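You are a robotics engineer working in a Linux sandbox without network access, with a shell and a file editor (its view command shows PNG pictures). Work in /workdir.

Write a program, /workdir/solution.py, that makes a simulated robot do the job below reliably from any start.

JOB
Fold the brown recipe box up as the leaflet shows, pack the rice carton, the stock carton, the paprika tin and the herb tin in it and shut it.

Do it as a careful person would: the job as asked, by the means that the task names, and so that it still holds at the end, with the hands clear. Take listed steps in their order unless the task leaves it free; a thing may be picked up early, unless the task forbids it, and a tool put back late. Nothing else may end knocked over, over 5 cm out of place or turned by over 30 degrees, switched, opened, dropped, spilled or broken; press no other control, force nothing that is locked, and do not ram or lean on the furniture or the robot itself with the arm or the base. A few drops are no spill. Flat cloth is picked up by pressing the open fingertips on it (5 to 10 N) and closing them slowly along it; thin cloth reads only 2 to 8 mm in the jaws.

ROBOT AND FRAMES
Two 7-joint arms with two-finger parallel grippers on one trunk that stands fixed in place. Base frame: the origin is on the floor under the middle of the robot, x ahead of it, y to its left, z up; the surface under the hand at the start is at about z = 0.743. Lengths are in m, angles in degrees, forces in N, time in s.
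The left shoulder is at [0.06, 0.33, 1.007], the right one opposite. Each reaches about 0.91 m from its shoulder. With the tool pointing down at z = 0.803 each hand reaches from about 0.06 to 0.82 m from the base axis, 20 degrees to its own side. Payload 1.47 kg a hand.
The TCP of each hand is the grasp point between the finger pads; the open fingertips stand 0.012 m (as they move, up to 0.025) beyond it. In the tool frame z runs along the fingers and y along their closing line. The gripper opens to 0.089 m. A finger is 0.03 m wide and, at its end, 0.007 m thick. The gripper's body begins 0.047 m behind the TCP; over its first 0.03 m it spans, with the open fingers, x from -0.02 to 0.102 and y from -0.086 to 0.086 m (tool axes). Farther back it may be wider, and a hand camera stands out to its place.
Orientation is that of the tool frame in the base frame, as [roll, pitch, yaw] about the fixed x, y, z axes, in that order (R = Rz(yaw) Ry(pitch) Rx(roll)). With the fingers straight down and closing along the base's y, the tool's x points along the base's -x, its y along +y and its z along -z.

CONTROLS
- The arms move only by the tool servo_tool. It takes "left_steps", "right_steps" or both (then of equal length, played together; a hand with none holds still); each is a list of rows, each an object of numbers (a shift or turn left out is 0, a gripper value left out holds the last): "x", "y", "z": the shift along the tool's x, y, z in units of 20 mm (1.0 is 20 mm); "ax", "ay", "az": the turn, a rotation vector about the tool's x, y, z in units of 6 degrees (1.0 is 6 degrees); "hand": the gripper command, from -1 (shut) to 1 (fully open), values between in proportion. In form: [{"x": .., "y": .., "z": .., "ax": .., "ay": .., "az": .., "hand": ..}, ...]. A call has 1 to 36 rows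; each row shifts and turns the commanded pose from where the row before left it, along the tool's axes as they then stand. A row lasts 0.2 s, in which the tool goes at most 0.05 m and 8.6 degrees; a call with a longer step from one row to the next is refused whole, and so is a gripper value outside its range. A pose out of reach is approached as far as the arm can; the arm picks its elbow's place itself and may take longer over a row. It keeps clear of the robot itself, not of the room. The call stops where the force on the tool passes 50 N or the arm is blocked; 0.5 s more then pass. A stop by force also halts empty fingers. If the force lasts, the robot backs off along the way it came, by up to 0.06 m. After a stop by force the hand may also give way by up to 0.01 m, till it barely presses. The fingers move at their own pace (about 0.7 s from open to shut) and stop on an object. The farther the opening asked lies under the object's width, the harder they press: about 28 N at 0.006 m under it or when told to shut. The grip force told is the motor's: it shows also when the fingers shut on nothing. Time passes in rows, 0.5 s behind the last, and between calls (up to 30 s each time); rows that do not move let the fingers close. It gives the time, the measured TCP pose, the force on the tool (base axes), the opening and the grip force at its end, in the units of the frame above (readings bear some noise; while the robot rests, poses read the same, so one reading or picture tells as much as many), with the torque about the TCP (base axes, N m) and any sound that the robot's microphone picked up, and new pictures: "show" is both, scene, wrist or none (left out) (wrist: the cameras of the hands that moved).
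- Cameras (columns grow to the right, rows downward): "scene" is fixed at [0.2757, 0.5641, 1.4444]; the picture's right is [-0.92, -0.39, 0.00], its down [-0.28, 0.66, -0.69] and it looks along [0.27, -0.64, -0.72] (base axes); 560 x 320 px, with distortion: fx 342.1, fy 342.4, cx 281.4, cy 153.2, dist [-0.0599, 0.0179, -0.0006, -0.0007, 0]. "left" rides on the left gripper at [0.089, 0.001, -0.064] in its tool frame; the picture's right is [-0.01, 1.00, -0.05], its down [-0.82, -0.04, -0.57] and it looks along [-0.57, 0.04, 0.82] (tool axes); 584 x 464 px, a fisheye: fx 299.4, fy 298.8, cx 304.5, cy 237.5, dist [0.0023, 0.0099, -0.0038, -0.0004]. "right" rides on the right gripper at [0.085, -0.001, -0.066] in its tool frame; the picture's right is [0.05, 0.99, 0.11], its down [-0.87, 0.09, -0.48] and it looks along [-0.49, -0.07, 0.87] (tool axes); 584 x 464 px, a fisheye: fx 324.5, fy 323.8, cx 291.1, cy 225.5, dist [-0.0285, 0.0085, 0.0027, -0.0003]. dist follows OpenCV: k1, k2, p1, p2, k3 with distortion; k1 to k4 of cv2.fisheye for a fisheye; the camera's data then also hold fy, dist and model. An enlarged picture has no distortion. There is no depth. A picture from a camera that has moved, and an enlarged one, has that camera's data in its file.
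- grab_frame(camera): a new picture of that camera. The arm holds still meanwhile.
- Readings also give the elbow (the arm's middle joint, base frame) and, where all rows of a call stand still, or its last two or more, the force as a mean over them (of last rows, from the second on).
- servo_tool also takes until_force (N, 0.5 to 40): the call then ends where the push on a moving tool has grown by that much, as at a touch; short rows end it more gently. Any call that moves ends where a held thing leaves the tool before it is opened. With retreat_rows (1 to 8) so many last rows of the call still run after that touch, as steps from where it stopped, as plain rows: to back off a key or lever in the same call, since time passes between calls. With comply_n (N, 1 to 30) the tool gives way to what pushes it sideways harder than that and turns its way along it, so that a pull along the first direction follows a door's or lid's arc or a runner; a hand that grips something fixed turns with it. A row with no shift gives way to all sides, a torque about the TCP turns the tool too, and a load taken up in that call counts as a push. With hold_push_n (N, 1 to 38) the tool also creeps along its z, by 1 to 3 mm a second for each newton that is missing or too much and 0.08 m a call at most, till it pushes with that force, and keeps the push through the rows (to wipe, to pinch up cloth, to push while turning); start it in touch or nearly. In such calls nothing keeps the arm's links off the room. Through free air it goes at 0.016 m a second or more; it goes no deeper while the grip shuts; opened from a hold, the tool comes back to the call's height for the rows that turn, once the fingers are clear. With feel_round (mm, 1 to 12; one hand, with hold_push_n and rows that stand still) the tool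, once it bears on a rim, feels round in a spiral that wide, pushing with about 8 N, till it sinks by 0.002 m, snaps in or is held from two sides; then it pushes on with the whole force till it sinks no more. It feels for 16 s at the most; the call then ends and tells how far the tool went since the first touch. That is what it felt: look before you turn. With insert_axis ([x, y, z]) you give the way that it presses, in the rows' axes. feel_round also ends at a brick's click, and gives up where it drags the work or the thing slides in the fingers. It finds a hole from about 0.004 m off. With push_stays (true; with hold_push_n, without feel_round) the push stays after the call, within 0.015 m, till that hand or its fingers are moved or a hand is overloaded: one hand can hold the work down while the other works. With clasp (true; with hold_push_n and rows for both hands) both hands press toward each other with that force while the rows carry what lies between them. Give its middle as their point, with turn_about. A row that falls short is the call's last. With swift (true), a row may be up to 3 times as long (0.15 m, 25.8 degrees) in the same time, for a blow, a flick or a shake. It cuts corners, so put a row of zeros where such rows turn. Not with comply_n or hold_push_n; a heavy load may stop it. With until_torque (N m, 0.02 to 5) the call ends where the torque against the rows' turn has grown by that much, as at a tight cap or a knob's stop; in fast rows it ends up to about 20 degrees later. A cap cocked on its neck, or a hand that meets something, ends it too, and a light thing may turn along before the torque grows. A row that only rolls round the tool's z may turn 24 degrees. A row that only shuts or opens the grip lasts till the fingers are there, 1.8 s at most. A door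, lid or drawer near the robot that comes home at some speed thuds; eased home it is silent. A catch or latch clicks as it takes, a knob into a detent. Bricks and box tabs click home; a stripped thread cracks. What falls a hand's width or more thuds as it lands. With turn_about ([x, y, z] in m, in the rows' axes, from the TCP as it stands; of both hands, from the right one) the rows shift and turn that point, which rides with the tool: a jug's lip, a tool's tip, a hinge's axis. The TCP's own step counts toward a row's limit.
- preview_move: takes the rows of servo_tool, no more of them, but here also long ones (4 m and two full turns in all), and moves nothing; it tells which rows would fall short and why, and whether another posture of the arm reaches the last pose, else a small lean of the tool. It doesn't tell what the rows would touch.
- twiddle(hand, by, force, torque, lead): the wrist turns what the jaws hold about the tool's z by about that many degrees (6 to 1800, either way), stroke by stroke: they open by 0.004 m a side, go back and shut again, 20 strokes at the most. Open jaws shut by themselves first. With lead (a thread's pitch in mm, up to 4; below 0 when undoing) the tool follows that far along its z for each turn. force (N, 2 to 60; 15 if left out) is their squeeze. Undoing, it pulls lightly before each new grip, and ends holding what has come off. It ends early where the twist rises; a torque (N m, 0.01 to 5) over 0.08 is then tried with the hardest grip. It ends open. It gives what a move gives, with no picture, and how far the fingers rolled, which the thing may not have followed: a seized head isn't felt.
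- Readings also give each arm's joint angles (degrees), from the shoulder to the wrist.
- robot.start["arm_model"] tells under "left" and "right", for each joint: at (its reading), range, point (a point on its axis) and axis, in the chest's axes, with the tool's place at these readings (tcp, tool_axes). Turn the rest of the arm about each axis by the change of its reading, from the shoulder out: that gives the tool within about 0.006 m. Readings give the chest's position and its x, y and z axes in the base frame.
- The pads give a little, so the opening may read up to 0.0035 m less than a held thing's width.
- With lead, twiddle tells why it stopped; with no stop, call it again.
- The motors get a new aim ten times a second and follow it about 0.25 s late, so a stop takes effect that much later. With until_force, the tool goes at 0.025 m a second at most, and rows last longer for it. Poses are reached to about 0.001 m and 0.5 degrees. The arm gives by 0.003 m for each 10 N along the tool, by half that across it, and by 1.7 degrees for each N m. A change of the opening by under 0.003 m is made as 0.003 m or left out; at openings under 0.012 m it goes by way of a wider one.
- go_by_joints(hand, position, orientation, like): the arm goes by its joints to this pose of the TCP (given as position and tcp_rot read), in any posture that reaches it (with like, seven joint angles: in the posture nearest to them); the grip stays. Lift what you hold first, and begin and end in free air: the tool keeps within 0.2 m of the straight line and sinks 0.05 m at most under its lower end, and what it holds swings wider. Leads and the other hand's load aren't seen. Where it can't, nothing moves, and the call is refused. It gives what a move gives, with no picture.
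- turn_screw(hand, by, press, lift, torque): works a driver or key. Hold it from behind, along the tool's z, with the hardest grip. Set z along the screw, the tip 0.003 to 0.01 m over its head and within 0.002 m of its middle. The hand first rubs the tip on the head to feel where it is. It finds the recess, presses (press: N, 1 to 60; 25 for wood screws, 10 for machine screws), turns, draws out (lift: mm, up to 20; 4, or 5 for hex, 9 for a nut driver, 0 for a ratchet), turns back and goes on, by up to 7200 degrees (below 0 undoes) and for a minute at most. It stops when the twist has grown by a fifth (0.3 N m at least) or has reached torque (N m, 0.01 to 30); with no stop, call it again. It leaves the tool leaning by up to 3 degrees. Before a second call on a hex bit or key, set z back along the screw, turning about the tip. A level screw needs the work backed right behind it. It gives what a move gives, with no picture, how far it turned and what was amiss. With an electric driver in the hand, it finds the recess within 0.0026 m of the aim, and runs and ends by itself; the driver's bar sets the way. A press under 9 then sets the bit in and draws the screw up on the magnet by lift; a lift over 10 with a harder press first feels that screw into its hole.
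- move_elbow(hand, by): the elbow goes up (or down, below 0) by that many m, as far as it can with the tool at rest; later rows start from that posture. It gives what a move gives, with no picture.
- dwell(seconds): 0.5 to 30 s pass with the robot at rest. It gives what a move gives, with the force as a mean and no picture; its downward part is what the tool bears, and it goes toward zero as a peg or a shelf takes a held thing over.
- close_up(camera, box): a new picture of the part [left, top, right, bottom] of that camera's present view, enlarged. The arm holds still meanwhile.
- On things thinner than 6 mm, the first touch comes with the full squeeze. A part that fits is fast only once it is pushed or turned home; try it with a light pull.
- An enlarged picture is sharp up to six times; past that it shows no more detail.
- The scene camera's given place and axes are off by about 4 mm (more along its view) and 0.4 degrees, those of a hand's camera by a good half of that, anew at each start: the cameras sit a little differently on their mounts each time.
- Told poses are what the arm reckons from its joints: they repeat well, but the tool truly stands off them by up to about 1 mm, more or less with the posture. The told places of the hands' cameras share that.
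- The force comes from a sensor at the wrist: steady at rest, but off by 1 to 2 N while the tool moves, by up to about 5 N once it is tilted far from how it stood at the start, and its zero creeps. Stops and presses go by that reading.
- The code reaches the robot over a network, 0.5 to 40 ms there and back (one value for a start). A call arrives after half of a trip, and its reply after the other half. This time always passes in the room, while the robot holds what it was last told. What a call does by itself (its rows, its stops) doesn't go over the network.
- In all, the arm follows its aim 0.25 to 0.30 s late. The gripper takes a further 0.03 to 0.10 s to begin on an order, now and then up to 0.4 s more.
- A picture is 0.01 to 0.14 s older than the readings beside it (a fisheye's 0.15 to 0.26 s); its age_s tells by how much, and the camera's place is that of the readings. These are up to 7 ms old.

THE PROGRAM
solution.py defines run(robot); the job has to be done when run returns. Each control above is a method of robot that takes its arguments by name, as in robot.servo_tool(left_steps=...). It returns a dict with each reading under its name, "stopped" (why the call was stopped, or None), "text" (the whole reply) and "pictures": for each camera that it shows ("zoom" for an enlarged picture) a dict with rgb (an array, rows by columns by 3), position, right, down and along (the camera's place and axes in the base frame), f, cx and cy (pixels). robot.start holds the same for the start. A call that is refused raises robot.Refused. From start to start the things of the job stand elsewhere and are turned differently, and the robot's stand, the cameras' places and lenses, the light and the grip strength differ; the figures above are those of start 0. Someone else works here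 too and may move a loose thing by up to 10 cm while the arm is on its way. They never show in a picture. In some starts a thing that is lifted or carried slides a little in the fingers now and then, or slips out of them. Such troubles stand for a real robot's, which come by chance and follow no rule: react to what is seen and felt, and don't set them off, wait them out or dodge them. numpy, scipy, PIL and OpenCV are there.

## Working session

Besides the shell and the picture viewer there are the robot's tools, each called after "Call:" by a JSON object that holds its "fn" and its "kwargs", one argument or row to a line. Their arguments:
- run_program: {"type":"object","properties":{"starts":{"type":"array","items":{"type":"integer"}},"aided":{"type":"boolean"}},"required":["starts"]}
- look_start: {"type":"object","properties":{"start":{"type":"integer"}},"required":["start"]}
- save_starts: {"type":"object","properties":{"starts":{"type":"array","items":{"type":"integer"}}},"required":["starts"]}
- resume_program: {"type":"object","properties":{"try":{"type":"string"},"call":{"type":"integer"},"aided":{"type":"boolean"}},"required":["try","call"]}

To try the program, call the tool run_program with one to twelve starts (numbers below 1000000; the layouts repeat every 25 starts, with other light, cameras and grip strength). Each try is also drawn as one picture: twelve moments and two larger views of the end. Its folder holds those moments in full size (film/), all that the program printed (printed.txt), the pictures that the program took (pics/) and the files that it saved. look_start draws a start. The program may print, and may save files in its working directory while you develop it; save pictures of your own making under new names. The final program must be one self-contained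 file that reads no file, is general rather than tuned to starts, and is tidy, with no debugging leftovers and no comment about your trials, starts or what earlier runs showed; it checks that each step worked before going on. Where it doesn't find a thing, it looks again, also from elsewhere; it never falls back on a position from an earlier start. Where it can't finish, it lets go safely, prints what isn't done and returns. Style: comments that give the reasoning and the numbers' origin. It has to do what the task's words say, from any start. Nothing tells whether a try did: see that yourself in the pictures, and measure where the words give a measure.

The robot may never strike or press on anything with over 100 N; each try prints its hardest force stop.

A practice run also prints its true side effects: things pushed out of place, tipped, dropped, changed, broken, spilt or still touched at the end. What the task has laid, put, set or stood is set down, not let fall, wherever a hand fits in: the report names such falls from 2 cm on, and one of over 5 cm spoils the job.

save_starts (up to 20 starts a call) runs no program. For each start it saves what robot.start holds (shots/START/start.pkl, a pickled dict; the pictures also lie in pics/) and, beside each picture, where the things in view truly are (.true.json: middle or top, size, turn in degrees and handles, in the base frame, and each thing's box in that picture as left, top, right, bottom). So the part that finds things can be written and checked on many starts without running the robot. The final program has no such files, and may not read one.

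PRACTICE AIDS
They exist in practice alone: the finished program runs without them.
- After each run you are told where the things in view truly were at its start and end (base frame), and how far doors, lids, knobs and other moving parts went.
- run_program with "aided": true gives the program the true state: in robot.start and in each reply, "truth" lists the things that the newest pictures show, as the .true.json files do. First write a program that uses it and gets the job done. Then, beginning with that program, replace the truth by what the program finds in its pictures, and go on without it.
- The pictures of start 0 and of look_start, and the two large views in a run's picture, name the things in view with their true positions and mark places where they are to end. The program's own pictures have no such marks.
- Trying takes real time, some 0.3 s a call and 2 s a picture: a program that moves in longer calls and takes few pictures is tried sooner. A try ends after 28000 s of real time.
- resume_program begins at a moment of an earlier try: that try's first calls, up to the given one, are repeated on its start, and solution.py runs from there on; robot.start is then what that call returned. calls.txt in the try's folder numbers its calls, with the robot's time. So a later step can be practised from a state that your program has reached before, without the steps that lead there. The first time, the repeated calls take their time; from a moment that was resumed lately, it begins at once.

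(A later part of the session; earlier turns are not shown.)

```bash
cd /workdir && cat src/d_bench.py src/e_goods.py
```

```text
# ---------------------------------------------------------------- the bench

WALLS = ("front", "back", "lid")


class Bench:
    """The arms and cameras, and all that is known of the table, the box and the goods."""

    def __init__(self, robot):
        self.robot, self.arms = robot, Arms(robot)
        self.cameras = {hand: Camera() for hand in HANDS}
        self.table, self.items, self.packed = None, {}, []
        # A middling mailer box on a surface at the stated height; the survey replaces all of it.
        self.box = Box((0.5, 0.0, 0.743), 0.0, (0.21, 0.136, 0.062))

    @property
    def level(self):
        return self.box.origin[2]

    def go(self, goals, height=0.1):
        """Takes hands to poses by way of a height above the table."""
        self.arms.play({hand: self.arms.route(hand, goal, self.level + height) for hand, goal in goals.items()})
        for hand in goals:
            self.arms.tare(hand)

    def hover(self, hand, out, back, lean, spin, up=CARD):
        """Shut fingers with their lowest corner 4 mm over a point of the box."""
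        return self.box.pose(hand, self.box.at(hand, out, back, up), lean, spin).backed(-UP, 0.004)

    def press_down(self, hand, newtons, travel):
        if not self.arms.press(hand, -UP, newtons, travel, 0.006):
            raise Trouble(f"the {hand} hand found nothing to press on")

    def views(self, hands=HANDS):
        return [View(self.robot.grab_frame(camera=hand)["pictures"][hand], self.cameras[hand]) for hand in hands]

    def overhead(self, hand, x, y, spin):
        return Pose((x, -SIDE[hand] * y, self.level + 0.32), hand_axes(hand, (0, 0), spin), 0.0)

    def scan(self):
        """Pictures of the whole table. The cameras look outward, back, inward and ahead, so
        that nothing stays hidden and the errors of their mounts show."""
        views = []
        for place in ((0.55, 0.17, 90), (0.62, 0.17, 180), (0.55, 0.2, 270), (0.4, 0.17, 20)):
            self.go({hand: self.overhead(hand, *place) for hand in HANDS}, 0.29)
            views += self.views()
        return views

    def survey(self):
        for hand in HANDS:
            self.arms.reseat(hand, self.overhead(hand, 0.45, 0.27, 90))
        for _ in range(3):
            views = self.scan()
            balance(views, self.level)
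            self.box, share = fit_box(views, search_box(views, self.box, range(-180, 180, 5)), height_doubt=0.01)
            if share > 0.5:
                break
        else:
            raise Trouble("the flat box is not to be seen")
        self.feel_level()
        self.box, _ = fit_box(views, self.box, reaches=(0.005, 0.003), height_doubt=1e-5)
        for name in PRINTS:
            self.items[name] = search_item(views, name, self.level) or self.search(name)
        covered = footprint(self.box.outlines(), 0.008) | footprint([i.outline() for i in self.items.values()], 0.025)
        self.table = Table(views, self.level, covered)

    def feel_level(self):
        """A touch on the flat card gives the table's height to half a millimetre."""
        hand = "left" if self.box.origin[1] > 0 else "right"
        tip = self.box.at(hand, 0, 0.02, 0.015)
        self.go({hand: Pose(tip + UP * tip_reach(0.0), hand_axes(hand, (0, 0), 20), 0.0),
                 OTHER[hand]: self.overhead(OTHER[hand], 0.42, 0.25, 20)}, 0.05)
        if not self.arms.move(hand, self.arms.aim[hand].moved(-UP * 0.025), step=0.002, until_force=3):
            raise Trouble("the table is not at the height that the cameras show")
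        self.box.origin[2] = self.arms.measured(hand).tip[2] - CARD + 0.0003
        self.arms.shift(hand, UP * 0.05)

    def search(self, name):
        for _ in range(2):
            item = search_item(self.scan(), name, self.level)
            if item:
                return item
        raise Trouble(f"the {name} is not to be seen")

    def lookout(self, hand, spin):
        """The pose that puts the camera over the box's front corner on the hand's side. From
        there the walls stand out against the table; at spin 270 the lid is in view as well."""
        pose = self.box.pose(hand, self.box.at(hand, 0.21 if spin else 0.14, -0.09 if spin else -0.12, 0.17), spin=spin)
        return pose.moved(-0.088 * pose.axes[:, 0])

    def look(self, hands=HANDS, folds=(), spin=270):
        """Finds the box anew, with free hands."""
        self.go({hand: self.lookout(hand, spin) for hand in hands}, 0.11)
        return self.locate(hands, folds)

    def locate(self, hands, folds=()):
        """Fits the box where it should be. If it is not there, it is looked for all over the
        pictures, and then from other places."""
        views = self.views(hands)
        box, share = fit_box(views, self.box, folds)
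        for again in (False, True):
            if share > 0.6 or (again and (share > 0.4 or len(hands) < 2)):
                break
            views = self.scan() if again else views
            guess = search_box(views, self.box, self.box.heading + np.arange(-40, 41, 5))
            box, share = max((box, share), fit_box(views, guess, folds), key=lambda fit: fit[1])
        if share < 0.3:
            raise Trouble("the box does not look as it should")
        self.box = box
        return box


# ---------------------------------------------------------------- moving the goods

def reach_left(hand, pose):
    """How much farther the arm could stretch. By the arm's model the wrist joint lies 0.247 m
    behind the TCP and 0.076 m off the tool's axis, and comes 0.637 m from the shoulder."""
    wrist = pose.p - 0.247 * pose.axes[:, 2] - vec(0.06, -SIDE[hand] * 0.33, 1.007)
    along = wrist @ pose.axes[:, 2]
    return 0.637 - np.hypot(along, np.linalg.norm(wrist - along * pose.axes[:, 2]) - 0.076)


class Grasp:
    """How a hand holds an item: across its width, with the fingertips a depth below its top and
    a shift behind its middle, and leaning backward (against the item's heading)."""

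    def __init__(self, hand, depth, lean=0.0, shift=0.0):
        self.hand, self.depth, self.lean, self.shift = hand, depth, lean, shift

    def spin(self, item):
        return (-SIDE[self.hand] * item.heading + 45) % 360 - 45

    def pose(self, item, opening):
        """The TCP is the same for every opening, so opening and shutting do not drag the item."""
        ahead = vec(cos(item.heading), sin(item.heading), 0)
        axes = hand_axes(self.hand, -self.lean * ahead, self.spin(item))
        low = max(item.size[2] - self.depth, 0.005 + FINGER_WIDTH / 2 * abs(sin(self.lean)))
        return Pose(item.foot + UP * low - self.shift * ahead - axes[:, 2] * tip_reach(item.size[1]), axes, opening)

    def possible(self, item):
        """The last joint turns 175 degrees either way from where the camera faces away from the shoulder."""
        inward = np.degrees(np.arctan2(0.33 + SIDE[self.hand] * item.foot[1], item.foot[0] - 0.06))
        return abs(self.spin(item) + inward - 180) < 162 and reach_left(self.hand, self.pose(item, 0.0)) > 0.012

    def facing(self, item):
        """The item with the one of its equal headings that suits this grasp best, or None."""
        headings = np.arange(0, 360, 15) if item.round else item.heading + np.array([0, 180])
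        options = [other for other in (item.moved(item.foot, a) for a in headings) if self.possible(other)]
        return min(options, key=lambda other: abs(self.spin(other) - 30), default=None)


def nearer_hand(point):
    return "left" if point[1] > 0 else "right"


def any_grasp(item):
    """The most upright grasp that reaches the item; leaning toward the robot adds reach."""
    for lean in (0, 12, -12, 24, -24, 36, -36, 48, -48):
        grasp = Grasp(nearer_hand(item.foot), 0.02, lean)
        if grasp.facing(item):
            return grasp
    raise Trouble(f"the {item.name} is out of reach")


def make_room(bench, hand):
    """The pose in which the other hand waits, clear of all that this one does with the goods."""
    other = OTHER[hand]
    return {other: Pose((0.4, -SIDE[other] * 0.33, bench.level + 0.22), hand_axes(other, (0, 0), 30), 0.0)}


def pick(bench, name, grasp):
    """Takes an item, after a last look from right above it. False if it has been moved or was
    not caught; bench.items then holds what is known of its place."""
    arms, hand, item = bench.arms, grasp.hand, grasp.facing(bench.items[name])
    wide = min(OPEN, item.size[1] + 0.028)
    bench.go({hand: grasp.pose(item, wide).moved(UP * 0.07), **make_room(bench, hand)}, 0.11)
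    views = bench.views([hand])
    seen = fit_item(views, item, 0.001) or search_item(views, name, bench.level)
    bench.items[name] = seen or bench.search(name)
    if not seen or np.linalg.norm(seen.foot - item.foot) > 0.02:
        return False
    item = seen.moved(seen.foot, item.heading + (0 if item.round else wrap(seen.heading - item.heading, 180)))
    if not grasp.possible(item):
        return False
    around = grasp.pose(item, wide)
    arms.move(hand, around.moved(UP * 0.045), around.moved(UP * (grasp.depth + 0.008)), step=0.012)
    if not arms.move(hand, around, until_force=6):
        # 5 mm under the width is a firm hold short of the full squeeze.
        arms.move(hand, around.opened(item.size[1] - 0.005))
        if holding(arms, hand):
            bench.items[name] = item
            return True
        arms.move(hand, around)
    arms.shift(hand, UP * 0.06)
    return False


def holding(arms, hand):
    return arms.reply[hand + "_grasp_force"] > 5 and arms.measured(hand).opening > arms.aim[hand].opening + 0.0008


def carry(bench, grasp, goal, path):
    """Carries the held item along a path, lowers it until it bears on its support and lets go.
    False if it slipped out, or if something is in the way and it was put back."""
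    arms, hand, item = bench.arms, grasp.hand, bench.items[goal.name]
    taken, shut = arms.aim[hand], arms.aim[hand].opening
    arms.carrying = True
    try:
        arms.move(hand, *path, step=0.025)
    except Trouble:
        if holding(arms, hand):
            raise
    arrived = False
    if holding(arms, hand):
        down = grasp.pose(goal, shut)
        arms.move(hand, down.moved(-UP * 0.004), until_force=3)
        arrived = holding(arms, hand) and arms.measured(hand).p[2] < down.p[2] + 0.016
        if holding(arms, hand) and not arrived:
            arms.move(hand, *path[::-1], step=0.025)
            arms.move(hand, taken.moved(-UP * 0.004), until_force=3)
    arms.carrying = False
    arms.move(hand, arms.aim[hand].opened(item.size[1] + 0.005))
    arms.shift(hand, UP * 0.03, step=0.008)
    bench.items[goal.name] = goal if arrived else item
    return arrived


def set_aside(bench, name, taboo):
    """Moves an item to the nearest spot that is clear of the taboo cells and that an upright
    hand reaches with ease. It is carried low, so that a slip would do no harm."""
    for _ in range(6):
        item = bench.items[name]
        grasp = any_grasp(item)
        goal = free_spot(bench, grasp, item, taboo)
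        if pick(bench, name, grasp):
            start, end = bench.arms.aim[grasp.hand], grasp.pose(goal, bench.arms.aim[grasp.hand].opening)
            path = bench.arms.route(grasp.hand, end.moved(UP * 0.015), start.tip[2] + 0.042)
            if carry(bench, grasp, goal, path):
                return
    raise Trouble(f"the {name} could not be moved aside")


def with_fingers(item):
    """Outlines of an item and of the room that the opened fingers need beside it."""
    fingers = Item("fingers", item.foot, item.heading, (FINGER_WIDTH, item.size[1] + 0.054, 0.0))
    return [item.outline(), fingers.outline()]


def free_spot(bench, grasp, item, taboo):
    others = [other for other in bench.items.values() if other.name != item.name]
    for_item = taboo | (bench.table.depth(MAP) < 0.012) | footprint(sum(map(with_fingers, others), []), 0.004)
    for_fingers = footprint([other.outline() for other in others], 0.004)
    middle, best = MAP[len(MAP) // 2, MAP.shape[1] // 2], (np.inf, None)
    for heading in bench.table.heading + np.arange(0, 360, 45):
        body, fingers = with_fingers(item.moved((*middle, bench.level), heading))
        clash = sum(cv2.filter2D(np.float32(cells_used), -1, np.float32(footprint([outline])))
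                    for cells_used, outline in ((for_item, body), (for_fingers, fingers)))
        spots = MAP[clash < 0.5]
        costs = np.linalg.norm(spots - item.foot[:2], axis=1)
        for index in np.argsort(costs):
            goal = item.moved((*spots[index], bench.level), heading)
            cost = costs[index] + abs(grasp.spin(goal) - 30) / 9000
            if cost > best[0]:
                break
            if grasp.possible(goal) and reach_left(grasp.hand, Grasp(grasp.hand, 0.02).pose(goal, 0.0)) > 0.018:
                best = cost, goal
                break
    if not best[1]:
        raise Trouble(f"there is no free spot for the {item.name}")
    return best[1]


def shove(bench, hand, name, to_left):
    """Pushes a packed item sideways along the floor with the flat of the shut fingers."""
    arms, item = bench.arms, bench.items[name]
    way = -bench.box.axes[:, 0] * np.sign(to_left)
    # The rib on the finger's back begins 9 mm up, so 15 mm below the top it is the rib that pushes.
    behind = item.foot + UP * (item.size[2] - 0.015) - way * (item.size[1] / 2 + finger_thickness(0.0))
    touching = bench.box.pose(hand, behind, (0, -12) if item.round else (0, 0))
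    ready = touching.moved(-way * 0.004)
    arms.move(hand, ready.moved(UP * 0.03))
    if not arms.move(hand, ready, until_force=5):
        arms.move(hand, touching.moved(way * abs(to_left)), ready.moved(way * abs(to_left)), step=0.004)
        bench.items[name] = item.moved(item.foot + way * abs(to_left), item.heading)
    arms.shift(hand, UP * 0.03)


def berth(bench, name):
    """Where an item is set down in the box, how far it is then pushed to the left, and the depth
    of the grasp. The stock goes along one side wall, the tins beside it against the front and
    the back, the rice along the other side. Fingers need more room than the goods, so the first
    three are set down with room to spare and then pushed up close. The rice comes last: one
    finger goes between the tins. 13 mm stay free at the sides and 7 mm in front for the lid's flaps."""
    box, item = bench.box, bench.items[name]
    stock, rice = bench.items["stock carton"], bench.items["rice carton"]
    side, wall = nearer_hand(stock.foot - box.origin), box.length / 2 - 0.0085
    tin = max(other.size[1] for other in bench.items.values() if other.round)

    def finger_room(goods, depth):
        return finger_thickness(box.height - goods.size[2] + depth) + 0.004

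    spare = 2 * wall - 0.013 - stock.size[1] - tin - rice.size[1] - 0.004
    rice_depth = next((d for d in (0.018, 0.016, 0.014, 0.012) if finger_room(rice, d) < spare - 0.003), 0.010)
    gap = max(0.0, spare - finger_room(rice, rice_depth)) / 4
    if item is rice:
        depth, back = rice_depth, 0.002
        first = last = -wall + finger_room(rice, depth) + gap + rice.size[1] / 2
    elif item is stock:
        depth, back = 0.013, 0.002
        last = wall - 0.013 - gap - stock.size[1] / 2
        first = min(last, wall - finger_room(stock, depth) - 0.004 - stock.size[1] / 2)
    else:
        depth, room = 0.015, (box.width - item.size[1] - CARD) / 2
        back = 0.007 - room if any(bench.items[other].round for other in bench.packed) else room - 0.004
        last = wall - 0.013 - 2 * gap - stock.size[1] - 0.001 - tin / 2
        first = min(last, last + gap - 0.018)
    return item.moved(box.at(side, first, back, CARD), box.heading), SIDE[side] * (first - last), depth


def pack_item(bench, name):
    for _ in range(8):
        hand = nearer_hand(bench.items[name].foot - bench.box.origin)
        bench.go(make_room(bench, hand))
        bench.look([hand], spin=0)
        # The microphone sticks out 57 mm toward the upright lid: tins are held leaning away from it.
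        grasp = Grasp(hand, berth(bench, name)[2], *((10, 0.005) if bench.items[name].round else ()))
        if not grasp.facing(bench.items[name]):
            set_aside(bench, name, footprint(bench.box.outlines(), 0.07))
        elif pick(bench, name, grasp):
            goal, to_left, _ = berth(bench, name)
            start = bench.arms.aim[hand]
            over = grasp.pose(goal, start.opening).moved(UP * (bench.box.height + 0.012))
            # The hand turns beside the box, where its camera cannot swing into the lid.
            beside = over.moved(bench.box.at(hand, bench.box.length / 2 + 0.11, -0.02, CARD) - goal.foot)
            path = bench.arms.route(hand, beside.moved(-UP * 0.03), start.tip[2] + 0.042) + [beside, over]
            if carry(bench, grasp, goal, path):
                bench.packed.append(name)
                if abs(to_left) > 0.002:
                    shove(bench, hand, name, to_left)
                return
    raise Trouble(f"the {name} could not be packed")


def pack(bench):
    for name in ("stock carton", "paprika tin", "herb tin", "rice carton"):
        pack_item(bench, name)
```

```bash
cd /workdir && cat src/f_fold.py src/g_run.py
```

```text
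# ---------------------------------------------------------------- laying the blank out

# Card cannot be lifted off a table. Its front wall is slid this far over the edge, which
# leaves the floor 20 mm and more inside it.
OVERHANG = 0.038
# The pinching and holding hands have most room and reach with the box this far ahead.
WORK_X = 0.48


def work_places(bench):
    """The blank square to the table's edge and overhanging it, and the place for the later folds."""
    box, table = bench.box, bench.table
    ahead = vec(cos(table.heading), sin(table.heading), 0)
    x = (table.front + box.width / 2 + box.height - OVERHANG) / ahead[0]
    leftward = np.cross(UP, ahead)
    off_middle = (table.depth(vec(x, 0), slice(2, 3)) - table.depth(vec(x, 0), slice(1, 2))) / 2
    at_edge = vec(x, 0, bench.level) + leftward * np.clip(off_middle, -0.04, 0.04)
    return box.moved(at_edge, table.heading), box.moved(at_edge + ahead * max(0.0, WORK_X - x), table.heading)


def on_the_way(bench, goal, share):
    """The blank part of the way to a goal. It turns about the middle of its whole outline, and
    gives way toward the robot where it would touch the leaflet."""
    box = bench.box
    middle = vec(0, box.width / 2, 0)
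    heading = box.heading + share * wrap(goal.heading - box.heading)
    place = (1 - share) * (box.origin + box.axes @ middle) + share * (goal.origin + goal.axes @ middle)
    origin = place - turn(UP, heading - 90) @ middle
    room = bench.table.depth(np.vstack(box.moved(origin, heading).outlines()), slice(3, 4)).min()
    return box.moved(origin + vec(*bench.table.edges[3][0], 0) * max(0.0, 0.01 * sin(180 * share) - room), heading)


def clear_the_way(bench):
    """Sets aside the goods that the blank would sweep, or that lie where a hand comes in low:
    up to 9 cm beyond the side flaps' ends."""
    at_edge, later = work_places(bench)
    outlines = sum((on_the_way(bench, at_edge, share).outlines() for share in np.linspace(0, 1, 30)), [])
    length, width, height = later.size
    outlines.append(np.array([box.at(hand, length / 2 + out, back, 0) for box in (at_edge, later) for hand in HANDS
                              for out, back in ((2 * height + 0.08, -0.11), (2 * height + 0.08, 0.01),
                                                (2 * height + 0.01, width / 2 + 0.045), (0, width / 2 + 0.045))]))
    for name, item in list(bench.items.items()):
        if (footprint(outlines, 0.004) & footprint([item.outline()])).any():
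            set_aside(bench, name, footprint(outlines, 0.012))


def slide(bench, goal):
    """Two fingertips press on the blank, left and right of its middle, and carry it along:
    rubber grips card better than the table does."""
    arms, box = bench.arms, bench.box
    angle = wrap(goal.heading - box.heading)
    middle = box.at("left", 0, 0.02, 0)
    pair = box.moved(middle, -angle / 2)
    bench.go({hand: pair.pose(hand, pair.at(hand, 0.118, 0, CARD + 0.004), spin=35) for hand in HANDS}, 0.05)
    for hand in HANDS:
        bench.press_down(hand, 14, 0.015)
    # The arms and the rubber give, so the card lags by some millimetres.
    shift = goal.at("left", 0, 0.02, 0) - middle
    shift += unit(shift + 1e-9) * min(0.004, np.linalg.norm(shift))
    angle += np.clip(angle, -1.5, 1.5)
    shares = sweep(0, 1, min(0.2, 0.012 / (np.linalg.norm(shift) + 0.002 * abs(angle))))
    arms.play({hand: [arms.aim[hand].turned(middle, UP, share * angle).moved(share * shift) for share in shares]
               for hand in HANDS})
    arms.play({hand: [arms.aim[hand].moved(UP * 0.02)] for hand in HANDS})
    bench.box = goal


def look_down(bench):
    """Finds the flat blank, whichever way it is turned."""
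    x, y, _ = bench.box.at("left", 0, 0.04, 0)
    bench.go({hand: bench.overhead(hand, x - 0.07, 0.15 - SIDE[hand] * y, 20).moved(-UP * 0.08) for hand in HANDS})
    return bench.locate(HANDS)


def lay_out(bench):
    clear_the_way(bench)
    goal = work_places(bench)[0]
    for _ in range(10):
        box = look_down(bench)
        angle, (across, ahead, _) = abs(wrap(goal.heading - box.heading)), (box.origin - goal.origin) @ goal.axes
        if angle < 1.5 and abs(across) < 0.01 and abs(ahead) < 0.004:
            return
        # The two hands keep clear of each other over a turn of 50 degrees.
        slide(bench, on_the_way(bench, goal, 1 / np.ceil(angle / 50 + 1e-6)))
    raise Trouble("the flat box does not slide to the table's edge")


# ---------------------------------------------------------------- front and back walls

# A crease keeps about half of the angle that it is bent to, and a tenth more after 20 s of
# holding. The flat ears stop the front and back walls at 135 degrees, so these stay near 73.
SET_TIME = 22
LEAST_WALL = 67


def raise_back_wall(bench, hand):
    """A press on the overhanging front wall tips the blank up like a seesaw. The hand goes under
    the lid's wing, the other holds the floor down, and lid and back wall swing over together."""
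    arms, box, other = bench.arms, bench.box, OTHER[hand]
    length, width, height = box.size
    radius, outside = height + 0.6 * width, box.way(hand, 0.06, 0, 0)

    def under(angle):
        # Nearly level fingers, 40 mm in from the wing's end: the wing's own crease is weak.
        tip = box.at(hand, length / 2 - 0.051 + 0.85 * height, width / 2 + radius * cos(angle), radius * sin(angle))
        # The wrist trails toward the robot while the wing is far away.
        trail = np.interp(angle, (28, 75), (16, 0))
        pose = box.pose(hand, tip, (72 * cos(trail), -72 * sin(trail)), 100 + trail)
        return pose.backed(box.way(hand, 0, -sin(angle), cos(angle)))

    if box.folds.get("back", 0) < 40:
        overhang = -bench.table.depth(box.at(other, 0.03, -width / 2 - height, 0), slice(1))
        bench.go({other: bench.hover(other, 0.03, -width / 2 - height + 0.009 - FINGER_WIDTH / 2, (0, 0), 0),
                  hand: under(28).moved(outside)}, 0.07)
        # The finger overlaps the card by 9 mm and turns that lever by 30 degrees.
        arms.shift(other, -UP * (0.006 + (overhang - 0.009) * 0.58), step=0.003)
        if arms.force(other)[2] < 0.8:
            return
        arms.move(hand, under(28))
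        arms.shift(other, UP * 0.034, step=0.005)
    else:
        bench.go({hand: under(28).moved(outside)})
        arms.move(hand, under(28))
    # The holding hand leans back, out of the lid's way, and comes down on the still tilted floor.
    bench.go({other: bench.hover(other, 0.03, -0.034, (0, -46), 25, 0.025)}, 0.05)
    arms.shift(other, -UP * 0.024, step=0.008)
    bench.press_down(other, 32, 0.025)
    arms.move(hand, *[under(angle) for angle in sweep(28, 138, 7)])
    arms.wait(SET_TIME)
    arms.move(hand, *[under(angle) for angle in sweep(138, 62, 8)], under(62).moved(outside))
    box.folds["back"] = 74


def raise_front_wall(bench, extra, hand="right"):
    """The narrow side of the leaning fingers is a ramp under the overhanging edge, and carries
    the wall up and over. The other hand holds the floor right behind, so the box does not turn."""
    arms, box, other = bench.arms, bench.box, OTHER[hand]
    _, width, height = box.size

    def below(angle):
        radius = np.interp(angle, (60, 110), (height, height - 0.012))
        beyond = np.interp(angle, (0, 60, 110), (0.030, 0.016, 0.0))
        pose = box.pose(hand, box.at(hand, 0.024, -width / 2 - radius * cos(angle) - CARD / 2 * sin(angle),
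                                     CARD / 2 + radius * sin(angle) - CARD / 2 * cos(angle)), (0, -28), 180)
        return pose.moved(pose.axes @ vec(-FINGER_WIDTH / 2, 0, beyond))

    first, away = max(0.0, box.folds.get("front", 0) - 10), -box.axes[:, 1]
    bench.go({other: bench.hover(other, 0.015, 0.015, (25, 0), 270), hand: below(first).moved(away * 0.02)})
    bench.press_down(other, 30, 0.02)
    arms.move(hand, below(first), step=0.005)
    over = [below(angle).moved(-away * extra * angle / 132) for angle in sweep(first, 132, 8)]
    arms.move(hand, *over)
    arms.wait(SET_TIME)
    arms.move(hand, *over[:-5:-1], over[-4].moved(away * 0.055), step=0.01)
    box.folds["front"] = 72


def raise_walls(bench):
    for attempt in range(3):
        if bench.box.folds.get("back", 0) < LEAST_WALL:
            raise_back_wall(bench, "left" if bench.box.heading > 0 else "right")
            bench.look(folds=("back", "lid"))
    for attempt in range(3):
        if bench.box.folds.get("front", 0) < LEAST_WALL <= bench.box.folds["back"]:
            raise_front_wall(bench, 0.003 + 0.005 * attempt)
            bench.look(folds=WALLS)
    if min(bench.box.folds.get(wall, 0) for wall in ("front", "back")) < LEAST_WALL - 4:
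        raise Trouble("the front and back walls do not stay up")


# ---------------------------------------------------------------- the ears

def hold_front_wall(bench, hand):
    """Pinches the front wall, which sets it upright, takes the box to its place and holds it down."""
    arms, box, goal = bench.arms, bench.box, work_places(bench)[1]

    def pinch(box):
        return box.pose(hand, box.at(hand, box.length / 2 - 0.06, -box.width / 2, box.height - 0.03), spin=270)

    bench.go({hand: pinch(box).moved(box.way(hand, 0, -0.01, 0)).opened(0.05)})
    arms.move(hand, pinch(box).opened(0.02), pinch(box))
    arms.wait(0.4)
    if not 0.0015 < arms.measured(hand).opening < 0.008:
        raise Trouble("the front wall is not between the fingers")
    arms.move(hand, pinch(goal), step=0.01)
    bench.press_down(hand, 10, 0.012)
    bench.box = goal


def let_go(bench, hand):
    """Takes the weight off a pinch before opening it, so that the hand does not lurch down."""
    bench.arms.press(hand, -UP, 1, 0.01, 0.006)
    bench.arms.move(hand, bench.arms.aim[hand].opened(0.045))


def fold_ear(bench, hand, wall, top, seconds):
    """Shut fingers, leaning outward over the flat side flap, push an ear round and into the box."""
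    arms, box = bench.arms, bench.box
    end, tilt = (1, box.folds["back"] - 2) if wall == "back" else (-1, 90)
    up, inward = box.way(hand, 0, end * cos(tilt), sin(tilt)), box.way(hand, 0, -end * sin(tilt), cos(tilt))
    out = box.way(hand, 1, 0, 0)
    crease = box.at(hand, box.length / 2 - 0.0035, end * box.width / 2, CARD / 2) + 0.5 * box.height * up

    def behind(angle):
        tip = crease + (box.width / 2 - 0.0215) * (out * cos(angle) + inward * sin(angle))
        pose = box.pose(hand, tip, (52, -12) if wall == "back" else (48, 0), 90)
        return pose.backed(inward * cos(angle) - out * sin(angle), CARD / 2)

    bench.go({hand: behind(-20).moved(out * 0.05)}, 0.05)
    arms.move(hand, *[behind(angle) for angle in sweep(-35, top, 15)])
    arms.wait(seconds)
    arms.move(hand, *[behind(angle) for angle in sweep(top, 50, 20)], behind(50).moved(out * 0.05))
    box.folds[f"{hand} {wall} ear"] = 87


def fold_ears(bench):
    """The front ears can be bent far enough to stay square at once. The back ones meet the floor
    sooner, because their wall leans, and are held for a while instead."""
    for hand in ("right", "left"):
        leaning = bench.box.folds["front"]
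        hold_front_wall(bench, OTHER[hand])
        bench.box.folds["front"] = 90
        bench.look([hand])
        fold_ear(bench, hand, "front", 162, 1)
        fold_ear(bench, hand, "back", 148, 15)
        let_go(bench, OTHER[hand])
        bench.box.folds["front"] = leaning
        bench.look(folds=WALLS)


# ---------------------------------------------------------------- the side walls

def nudge_back_wall(bench, hand):
    """Folding the ears has pushed the back wall over; it is pulled forward again by an ear."""
    box = bench.box

    def on_ear(angle, opening):
        tip = box.at(hand, box.length / 2 - 0.002, box.width / 2 - 0.06 * cos(50 - angle), 0.06 * sin(50 - angle) - 0.018)
        return box.pose(hand, tip, opening=opening)

    bench.go({hand: on_ear(0, 0.03)})
    bench.arms.move(hand, on_ear(0, 0.0))
    bench.arms.move(hand, *[on_ear(angle, 0.0) for angle in (7, 14, 21, 15, 9)], step=0.004)
    bench.arms.move(hand, on_ear(9, 0.03))


def clamp_ears(bench, hand):
    """One pinch takes the raised ends of both ears of a side. Pushing them down pulls both walls
    upright, by a degree for each 1.1 mm. The side wall only rolls in between walls that are just
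    short of upright, so the pinch is taken as high as is needed for 86 degrees and ends on the floor."""
    arms, box = bench.arms, bench.box
    angles = box.folds["front"], box.folds["back"]
    drop = (box.width / 2 - 0.005) * np.radians(min(85 - np.mean(angles), 87 - max(angles)))

    def on_ears(height, opening):
        return box.pose(hand, box.at(hand, box.length / 2 - 0.0035, 0, CARD + height), opening=opening)

    bench.go({hand: on_ears(drop, 0.036)})
    arms.move(hand, on_ears(drop, 0.0))
    if not 0.0015 < arms.measured(hand).opening < 0.008:
        raise Trouble("the ears are not between the fingers")
    arms.move(hand, on_ears(-0.009, 0.0), step=0.003)
    box.folds.update(front=85, back=85)


def beneath_side(box, hand, angle):
    """Shut fingers behind the side flap as it stands up; they come upright as it does."""
    leaning = np.clip((88 - angle) / 45, 0, 1)
    radius = box.height + 0.007 + np.interp(angle, (20, 60), (box.height - 0.013, 0.45 * box.height))
    tip = box.at(hand, box.length / 2 + radius * cos(angle) + FINGER_END * (1 - leaning),
                 (0.0235 - box.width / 2) * leaning, CARD / 2 + radius * sin(angle))
    pose = box.pose(hand, tip, (48 * leaning, 0), 90 * leaning)
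    return pose.backed(box.way(hand, -sin(angle), 0, cos(angle)), CARD / 2)


def stand_side_up(bench, hand):
    """The other hand lifts the box by what it holds, this one goes under the side flap, the box
    is set down again and the flap is raised."""
    arms, box, other = bench.arms, bench.box, OTHER[hand]
    out, low = box.way(hand, 1, 0, 0), beneath_side(box, hand, 14)
    bench.go({hand: low.moved(out * 0.035 + UP * 0.02)})
    level = arms.measured(other).opened(0.0)
    tilted = level.turned(box.at(other, box.length / 2, 0, 0), box.axes[:, 1], SIDE[other] * 4)
    arms.move(other, tilted.moved(UP * 0.02), step=0.005)
    arms.move(hand, low.moved(out * 0.025), low)
    arms.move(other, level, step=0.005)
    bench.press_down(other, 10, 0.012)
    arms.move(hand, *[beneath_side(box, hand, angle) for angle in sweep(14, 90, 6)])


def roll_side_in(bench, hand):
    """Shut fingers bend the inner wall over the ears. Then they open astride the wall: the inner
    pad swings the inner wall down, and the outer one closes in once it is below the wall's top."""
    arms, box = bench.arms, bench.box
    height, out, hinge = box.height, box.way(hand, 1, 0, 0), box.at(hand, box.length / 2, 0, CARD / 2)

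    def on_flap(angle, distance):
        """A point of the inner wall's back; the 7 mm top strip takes most of the first 90 degrees."""
        top = min(0.85 * angle, 90)
        return (hinge + UP * height + 0.007 * (UP * cos(top) - out * sin(top))
                + distance * (UP * cos(angle) - out * sin(angle)) + CARD / 2 * (out * cos(angle) + UP * sin(angle)))

    def pushing(angle):
        tip = on_flap(angle, np.interp(angle, (40, 80), (0.47 * height, 0.042)))
        return box.pose(hand, tip + out * FINGER_END * np.interp(angle, (20, 45), (2, 1)))

    def astride(angle):
        pad = on_flap(angle, np.interp(angle, (80, 115, 150), (0.036, 0.039, height - 0.0085)))
        pad = pad + UP * FINGER_END * max(0, cos(angle))
        opening = (hinge - pad) @ out + CARD / 2 + np.interp(angle, (105, 125), (0.013, 0.0))
        return box.pose(hand, pad + out * opening / 2, opening=opening)

    arms.move(hand, *[pushing(angle) for angle in sweep(0, 80, 8)])
    if np.linalg.norm(arms.force(hand)) < 0.7:
        raise Trouble(f"the {hand} side flap did not come up")
    arms.move(hand, astride(80), step=0.004)
    for first, last in ((80, 105), (105, 160)):
        arms.move(hand, *[astride(angle) for angle in sweep(first, last, 6)])
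        if np.linalg.norm(arms.force(hand)) > 15:
            raise Trouble(f"the {hand} inner wall jams")
    # The tabs scrape along the floor over the last 20 degrees; a lift of 6 mm eases them.
    arms.move(hand, *[astride(angle).moved(UP * 0.0003 * (angle - 160)) for angle in sweep(160, 180, 4)])
    arms.move(hand, arms.aim[hand].opened(0.0))
    for _ in range(15):
        # Three layers of card, and the wall stays hooked.
        if arms.measured(hand).opening < 0.0105:
            break
        arms.shift(hand, UP * np.clip(arms.force(hand)[2] / 2500, -0.002, 0.002))
        arms.wait(0.6)
    if not 0.0075 < arms.measured(hand).opening < 0.0115:
        raise Trouble(f"the {hand} inner wall does not close on its ears")
    bench.press_down(hand, 8, 0.02)
    box.folds.update({f"{hand} {panel}": 90 for panel in ("outer", "top", "inner", "front ear", "back ear")})


def seat_tabs(bench, hand):
    """Presses on the inner wall's top, harder and harder, until its two tabs click into the floor."""
    arms, box = bench.arms, bench.box
    bench.go({hand: box.pose(hand, box.at(hand, box.length / 2 - 0.007, 0, box.height + 0.012))}, 0.09)
    before = arms.heard.count("click")
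    for newtons in (25, 33, 40):
        bench.press_down(hand, newtons, 0.024)
        if arms.heard.count("click") >= before + 2:
            break
    sunk = arms.measured(hand).tip[2] - bench.level < box.height + CARD
    arms.shift(hand, UP * 0.04)
    if not sunk:
        raise Trouble(f"the tabs of the {hand} side wall are not in their slots")


def fold_sides(bench):
    nudge_back_wall(bench, "left")
    bench.look(folds=WALLS)
    clamp_ears(bench, "left")
    for hand in ("right", "left"):
        bench.look([hand], spin=270 if hand == "right" else 0)
        stand_side_up(bench, hand)
        roll_side_in(bench, hand)
        let_go(bench, "left")
    seat_tabs(bench, "left")
    let_go(bench, "right")
    seat_tabs(bench, "right")
    bench.look(folds=WALLS)


# ---------------------------------------------------------------- the lid

def fold_wing(bench, hand, top):
    """The other hand pinches the tuck flap from above, which steadies the lid and holds the box
    down. This one, nearly level, pushes the wing round and squeezes it against the lid."""
    arms, box, other = bench.arms, bench.box, OTHER[hand]
    length, width, height = box.size
    forward, out = box.way(hand, 0, -1, 0), box.way(hand, 1, 0, 0)
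    back = width / 2 + height * cos(box.folds["back"])
    crease = box.at(hand, length / 2 - 0.0112, back, height + 0.6 * width)

    def at(angle, astride=True):
        pad = (crease + 0.66 * height * (out * cos(angle) + forward * sin(angle))
               + CARD / 2 * (out * sin(angle) - forward * cos(angle))
               - forward * FINGER_END * np.interp(angle, (50, 90), (1, 0)))
        opening = astride * ((pad - crease) @ forward + CARD / 2 + np.interp(angle, (100, 125), (0.012, 0.0)))
        pose = box.pose(hand, pad - forward * opening / 2, (78, 0), 90, opening)
        return pose.moved(-pose.axes[:, 0] * FINGER_WIDTH / 2)

    pinch = box.pose(other, box.at(hand, 0.02, back, 1.9 * height + width - 0.028), (25, 0), 90)
    around = pinch.moved(-forward * 0.008).opened(0.06)
    bench.go({hand: at(-35, False).moved(out * 0.04), other: around}, 2 * height + width + 0.025)
    arms.move(other, around.opened(0.012), pinch)
    if arms.measured(other).opening < 0.0015:
        raise Trouble("the tuck flap is not between the fingers")
    bench.press_down(other, 14, 0.014)
    arms.move(hand, *[at(angle, False) for angle in sweep(-45, 85, 10)])
    arms.move(hand, at(85), step=0.005)
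    arms.move(hand, *[at(angle) for angle in sweep(85, top, 8)])
    arms.wait(0.6)
    arms.move(hand, *[at(angle) for angle in sweep(top, 60, 10)], at(60).moved(out * 0.06))
    arms.press(other, -UP, 1, 0.012, 0.008)
    arms.move(other, pinch.opened(0.012), around)
    arms.move(other, around.moved(UP * 0.06), around.moved(UP * 0.06 - out * 0.12 + forward * 0.12))
    box.folds[hand + " wing"] = 93


def fold_wings(bench):
    for hand in ("right", "left"):
        bench.look(folds=WALLS)
        fold_wing(bench, hand, 171)


def shut_lid(bench, hand="left"):
    """The hand pulls the lid down by its tuck flap, and the wings slide in. With the box held at
    the hinge, it bends the tuck down over the front wall and carries its tip up and over that
    wall, as the lid rises. Then the other hand presses the lid home."""
    arms, box, other = bench.arms, bench.look(folds=WALLS), OTHER[hand]
    length, width, height = box.size
    lid, tuck = width - CARD, 0.9 * height

    def from_hinge(forward, up):
        return box.at(hand, 0, width / 2 - forward, CARD / 2 + height + up)

    def finger(forward, up):
        return box.pose(hand, from_hinge(forward + FINGER_WIDTH / 2, up))

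    def on_tuck(rise):
        radius = lid + tuck - 0.018
        return finger(radius * cos(rise) - FINGER_WIDTH * np.interp(rise, (0, 25), (0.5, 1)),
                      radius * sin(rise) + CARD / 2)

    def holder(forward, up):
        return box.pose(other, from_hinge(forward - FINGER_WIDTH / 2, up), (45, 0), 180).backed(-UP)

    def on_lid(rise):
        return holder(0.065 * cos(rise), 0.065 * sin(rise) - 0.001)

    on_wall = box.pose(other, box.at(other, length / 2 + 0.002, 0, height + 0.004), (45, 0), 180, 0.012)
    bench.go({other: on_wall.moved(box.way(other, 0.1, 0, 0.03)), hand: on_tuck(101).moved(box.way(hand, 0.15, -0.15, 0))})
    arms.move(other, on_wall, step=0.02)
    arms.tare(other)
    bench.press_down(other, 12, 0.015)
    arms.move(hand, on_tuck(101).moved(box.way(hand, 0.15, 0, 0)), *[on_tuck(rise) for rise in sweep(106, 48, 5)])
    if np.linalg.norm(arms.force(hand)) > 3.2:
        raise Trouble("a wing of the lid has landed on a side wall")
    arms.move(hand, *[on_tuck(rise) for rise in sweep(48, 4, 4)])
    arms.move(other, on_wall.moved(UP * 0.02), holder(0.009, 0.02), holder(0.009, 0.006))
    arms.tare(other)
    bench.press_down(other, 12, 0.015)
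    down = arms.aim[other]
    arms.move(hand, finger(lid + 0.7 * tuck + 0.005, 0.002), finger(lid + 0.7 * tuck, -0.74 * tuck), step=0.005)
    arms.play({hand: [finger(lid + 0.47 * tuck, -0.42 * tuck), finger(width + 0.016, 0.005), finger(width - 0.011, 0.005)],
               other: [down.moved(UP * rise) for rise in (0.0015, 0.0035, 0.004)]}, step=0.005)
    arms.move(other, on_lid(28), on_lid(21), step=0.006)
    arms.play({hand: [finger(width + 0.015, 0.005)], other: [on_lid(8)]}, step=0.004)
    arms.move(other, on_lid(-2), step=0.004)
    bench.press_down(other, 15, 0.01)
    arms.wait(SET_TIME)
    arms.shift(other, UP * 0.02, step=0.003)
    box.folds.update(front=90, back=90, lid=90, tuck=90)
    if bench.look(folds=("lid",)).folds["lid"] < 85:
        raise Trouble("the lid does not stay down")


# ---------------------------------------------------------------- the job

STEPS = (
    ("finding the box and the goods", Bench.survey),
    ("laying the flat box out", lay_out),
    ("raising the front and back walls", raise_walls),
    ("folding the ears in", fold_ears),
    ("rolling the side walls in", fold_sides),
    ("packing the goods", pack),
    ("folding the lid's wings", fold_wings),
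    ("shutting the lid", shut_lid),
)


def run(robot):
    bench = Bench(robot)
    for number, (_, step) in enumerate(STEPS):
        try:
            step(bench)
        except (Trouble, robot.Refused) as trouble:
            print(f"Stopped: {trouble}. Not done: {', '.join(name for name, _ in STEPS[number:])}.")
            break
    else:
        print("The box is folded, packed and shut.")
```

```bash
cd /workdir && cat fk2.py && cat dev/aid.py && cat mk.sh && cat vt.py
```

```text
"""whole job in the stand-in, vision replaced by truth. args: edge y heading L W H first last"""
import rep,types,sys,time,numpy as np,traceback,os
from scipy.spatial.transform import Rotation as Rot
S=rep.load('a_base','b_box','c_vision','d_bench','e_goods','f_fold','g_run'); np.set_printoptions(precision=1,suppress=True,linewidth=200)
exec(os.environ.get('X',''),S.__dict__)
edge,y,hd,L,W,H=map(float,sys.argv[1:7]); first,last=map(int,sys.argv[7:9]); z=.74; size=(L/1000,W/1000,H/1000)
folded=first>=5; x=edge+size[1]/2+size[2]-.038; x=max(x,.48) if folded else x
IT=[('rice carton',(.66,y+.27),(.104,.052,.031),.12),('stock carton',(.66,y-.27),(.066,.037,.027),.06),('paprika tin',(.74,y+.2),(.05,.05,.028),.04),('herb tin',(.74,y-.2),(.05,.05,.028),.04)]
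F=rep.Fake(S,S.Box((x+(.04 if first<=1 else 0),y,z),hd+(20 if first<=1 else 0),size),edge=edge,folded=folded,mu_f=0.55,mu_c=0.35,items=[(n,(*p,z+s[2]/2),s,m) for n,p,s,m in IT],heading=hd,y=y)
b=S.Bench(F); T=S.Table.__new__(S.Table); w=lambda a:S.vec(S.cos(hd+a),S.sin(hd+a)); c=S.vec(edge,y)
T.heading=hd; T.front=c@w(0); T.edges=[(w(0),T.front),(w(90),c@w(90)-.38),(w(-90),c@w(-90)-.38),(w(180),-T.front-.52)]; b.table=T
def item(n):
    s=[i[2] for i in IT if i[0]==n][0]; d=F.d.body(n); R=d.xmat.reshape(3,3); return S.Item(n,d.xpos-[0,0,s[2]/2],np.degrees(np.arctan2(R[1,0],R[0,0])),s)
b.items={i[0]:item(i[0]) for i in IT}; b.box=F.truth()
def locate(hands,folds=()):
    t=F.truth(); b.box=S.Box(t.origin,t.heading,t.size,{**b.box.folds,**{k:t.folds[k] for k in folds}}); return b.box
b.locate=locate; b.views=lambda h=0:[]; S.fit_item=lambda v,i,s:item(i.name)
for n in 'slide raise_back_wall raise_front_wall hold_front_wall fold_ear nudge_back_wall clamp_ears roll_side_in seat_tabs pack_item set_aside fold_wing shut_lid'.split():
    def wrap(f,n=n):
        def g(*a,**k):
            try: return f(*a,**k)
            finally: F.report(n,lim=.005)
        return g
    setattr(S,n,wrap(getattr(S,n)))
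for h in S.HANDS: b.arms.reseat(h,b.overhead(h,.45,.27,90))
t=time.time()
try:
    for _,f in S.STEPS[first:last+1]: getattr(S,f.__name__)(b)
except Exception: print(traceback.format_exc()[-500:])
if last>=5:
    B=F.truth(); print([((item(i[0]).foot-B.origin)@B.axes*1000).round() for i in IT])
F.film()
# ---- dev aids
np.set_printoptions(precision=1, suppress=True, linewidth=200)
def dproject(p,P):
    d=np.asarray(P,float)-p['position']; x,y,z=d@p['right'],d@p['down'],d@p['along']
    return np.array([p['f']*x/z+p['cx'],p['f']*y/z+p['cy']]),z
class Count:
    def __init__(s,r): s.r=r; s.n=0; s.start=r.start; s.Refused=r.Refused; s.t=0
    def __getattr__(s,k):
        f=getattr(s.r,k)
        def g(*a,**kw):
            s.n+=1; r=f(*a,**kw); s.t=r.get('time_s',s.t)
            if 'left_joint angles' in r and type(s.r).__name__!='Fake':
                import pickle
                with open('log.pkl','ab') as o: pickle.dump((s.n,k,kw,{x:v for x,v in r.items() if x!='pictures'}),o)
            if k=='servo_tool':
                ex=[l for l in r['text'].split('\n') if l and not l.startswith(('time','left_','right_','chest','left joints','right joints')) and 'as was asked' not in l]
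                ek=[x for x in r if not x.startswith(('time','left','right','chest','stopped','text','pictures','truth'))]
                if ex or ek: print('   #',s.n,ex,ek,r.get('left_joint angles'),r.get('right_joint angles'))
            return r
        return g
class Aid:
    def __init__(s,robot,H=0.063): s.robot=robot; s.H=H; s.scene=None; s.fake=type(robot.r).__name__=='Fake'
    def box(s):
        if s.fake: return s.robot.r.truth()
        r=s.robot.grab_frame(camera='scene'); s.scene=r['pictures']['scene']
        b=[t for t in r['truth'] if t['name']=='brown recipe box']
        if not b: print('no truth of box'); return s.last
        b=b[0]
        s.last=Box([*b['centre'][:2],b['centre'][2]-0.0015],b['yaw']+90,(*b['size'][:2],s.H)); return s.last
    def look(s,tag,P,size=0.2):
        if s.fake: return s.robot.r.report(tag)
        uv,z=dproject(s.scene,P); r=size*s.scene['f']/z
        T=s.robot.close_up(camera='scene',box=[int(x) for x in (max(0,uv[0]-r*1.7),max(0,uv[1]-r),min(560,uv[0]+r*1.7),min(320,uv[1]+r))])['truth']
        sh=lambda n:''.join(w[0] for w in n.split()[3:]) if n!='brown recipe box lid' else 'lid'
        print(f'[{s.robot.n} t={s.robot.t:.0f}]',tag,' '.join('%s=%.0f'%(sh(t['name']),t['now']) for t in T if 'now' in t and abs(t['now'])>0.5 and not (len(sh(t['name']))==3 and sh(t['name'])[1:] in ('wt','iw','ow','fe','be') and abs(t['now']-90)<4.5)),[(t['centre'],t['yaw'],t['tilt']) for t in T if t['name']=='brown recipe box'])
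#!/bin/bash
# mk.sh files... -> solution.py
cat "$@" > /workdir/solution.py && python -m py_compile /workdir/solution.py
import rep,cam,glob,numpy as np,cv2,tr,time
S=rep.load('a_base','b_box','c_vision'); np.set_printoptions(precision=1,suppress=True,linewidth=200)
def views(files,C=None):
    C=C or {h:S.Camera() for h in S.HANDS}
    return [S.View(cam.load(f),C['left' if 'left' in f.split('/')[-1] else 'right']) for f in files],C
def tbox(i):
    T=tr.truth(i); b=T['brown recipe box']; B=S.Box([*b['centre'][:2],b['centre'][2]-.0015],b['yaw']+90,(*b['size'][:2],.062))
    names={k:k.replace('brown recipe box ','').replace('wall top','top').replace(' wall','') for k in T}
    names={k:v for k,v in names.items() if v in B.panels() and 'ear' not in v}; names['brown recipe box']='floor'
    mk=lambda x:S.Box([x[0],x[1],B.origin[2]],x[2],(*B.size[:2],x[3]))
    f=lambda x:np.concatenate([mk(x).panels()[v][0].mean(0)[:2]-T[k]['centre'][:2] for k,v in names.items()])
    return mk(S.optimize.least_squares(f,[*B.origin[:2],B.heading,.062],x_scale=[1,1,500,1]).x)
def draw(v,B,scale=1):
    im=cv2.resize(v.rgb.astype(np.uint8),None,fx=scale,fy=scale,interpolation=cv2.INTER_CUBIC); o=S.Outline(v,B,0.004); e=o.errors(S.card_edges(B))
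    for t,x in zip(o.targets,e): cv2.circle(im,tuple(((t+.5)*scale).astype(int)),1,(0,255,0) if abs(x)<.001 else (255,0,0) if x>0 else (0,0,255),-1)
    return im
def save(ims,cols,f='v/a.png'):
    ims=list(ims)+[ims[0]*0]*(-len(ims)%cols); cv2.imwrite(f,np.vstack([np.hstack(ims[i:i+cols]) for i in range(0,len(ims),cols)])[...,::-1])
```

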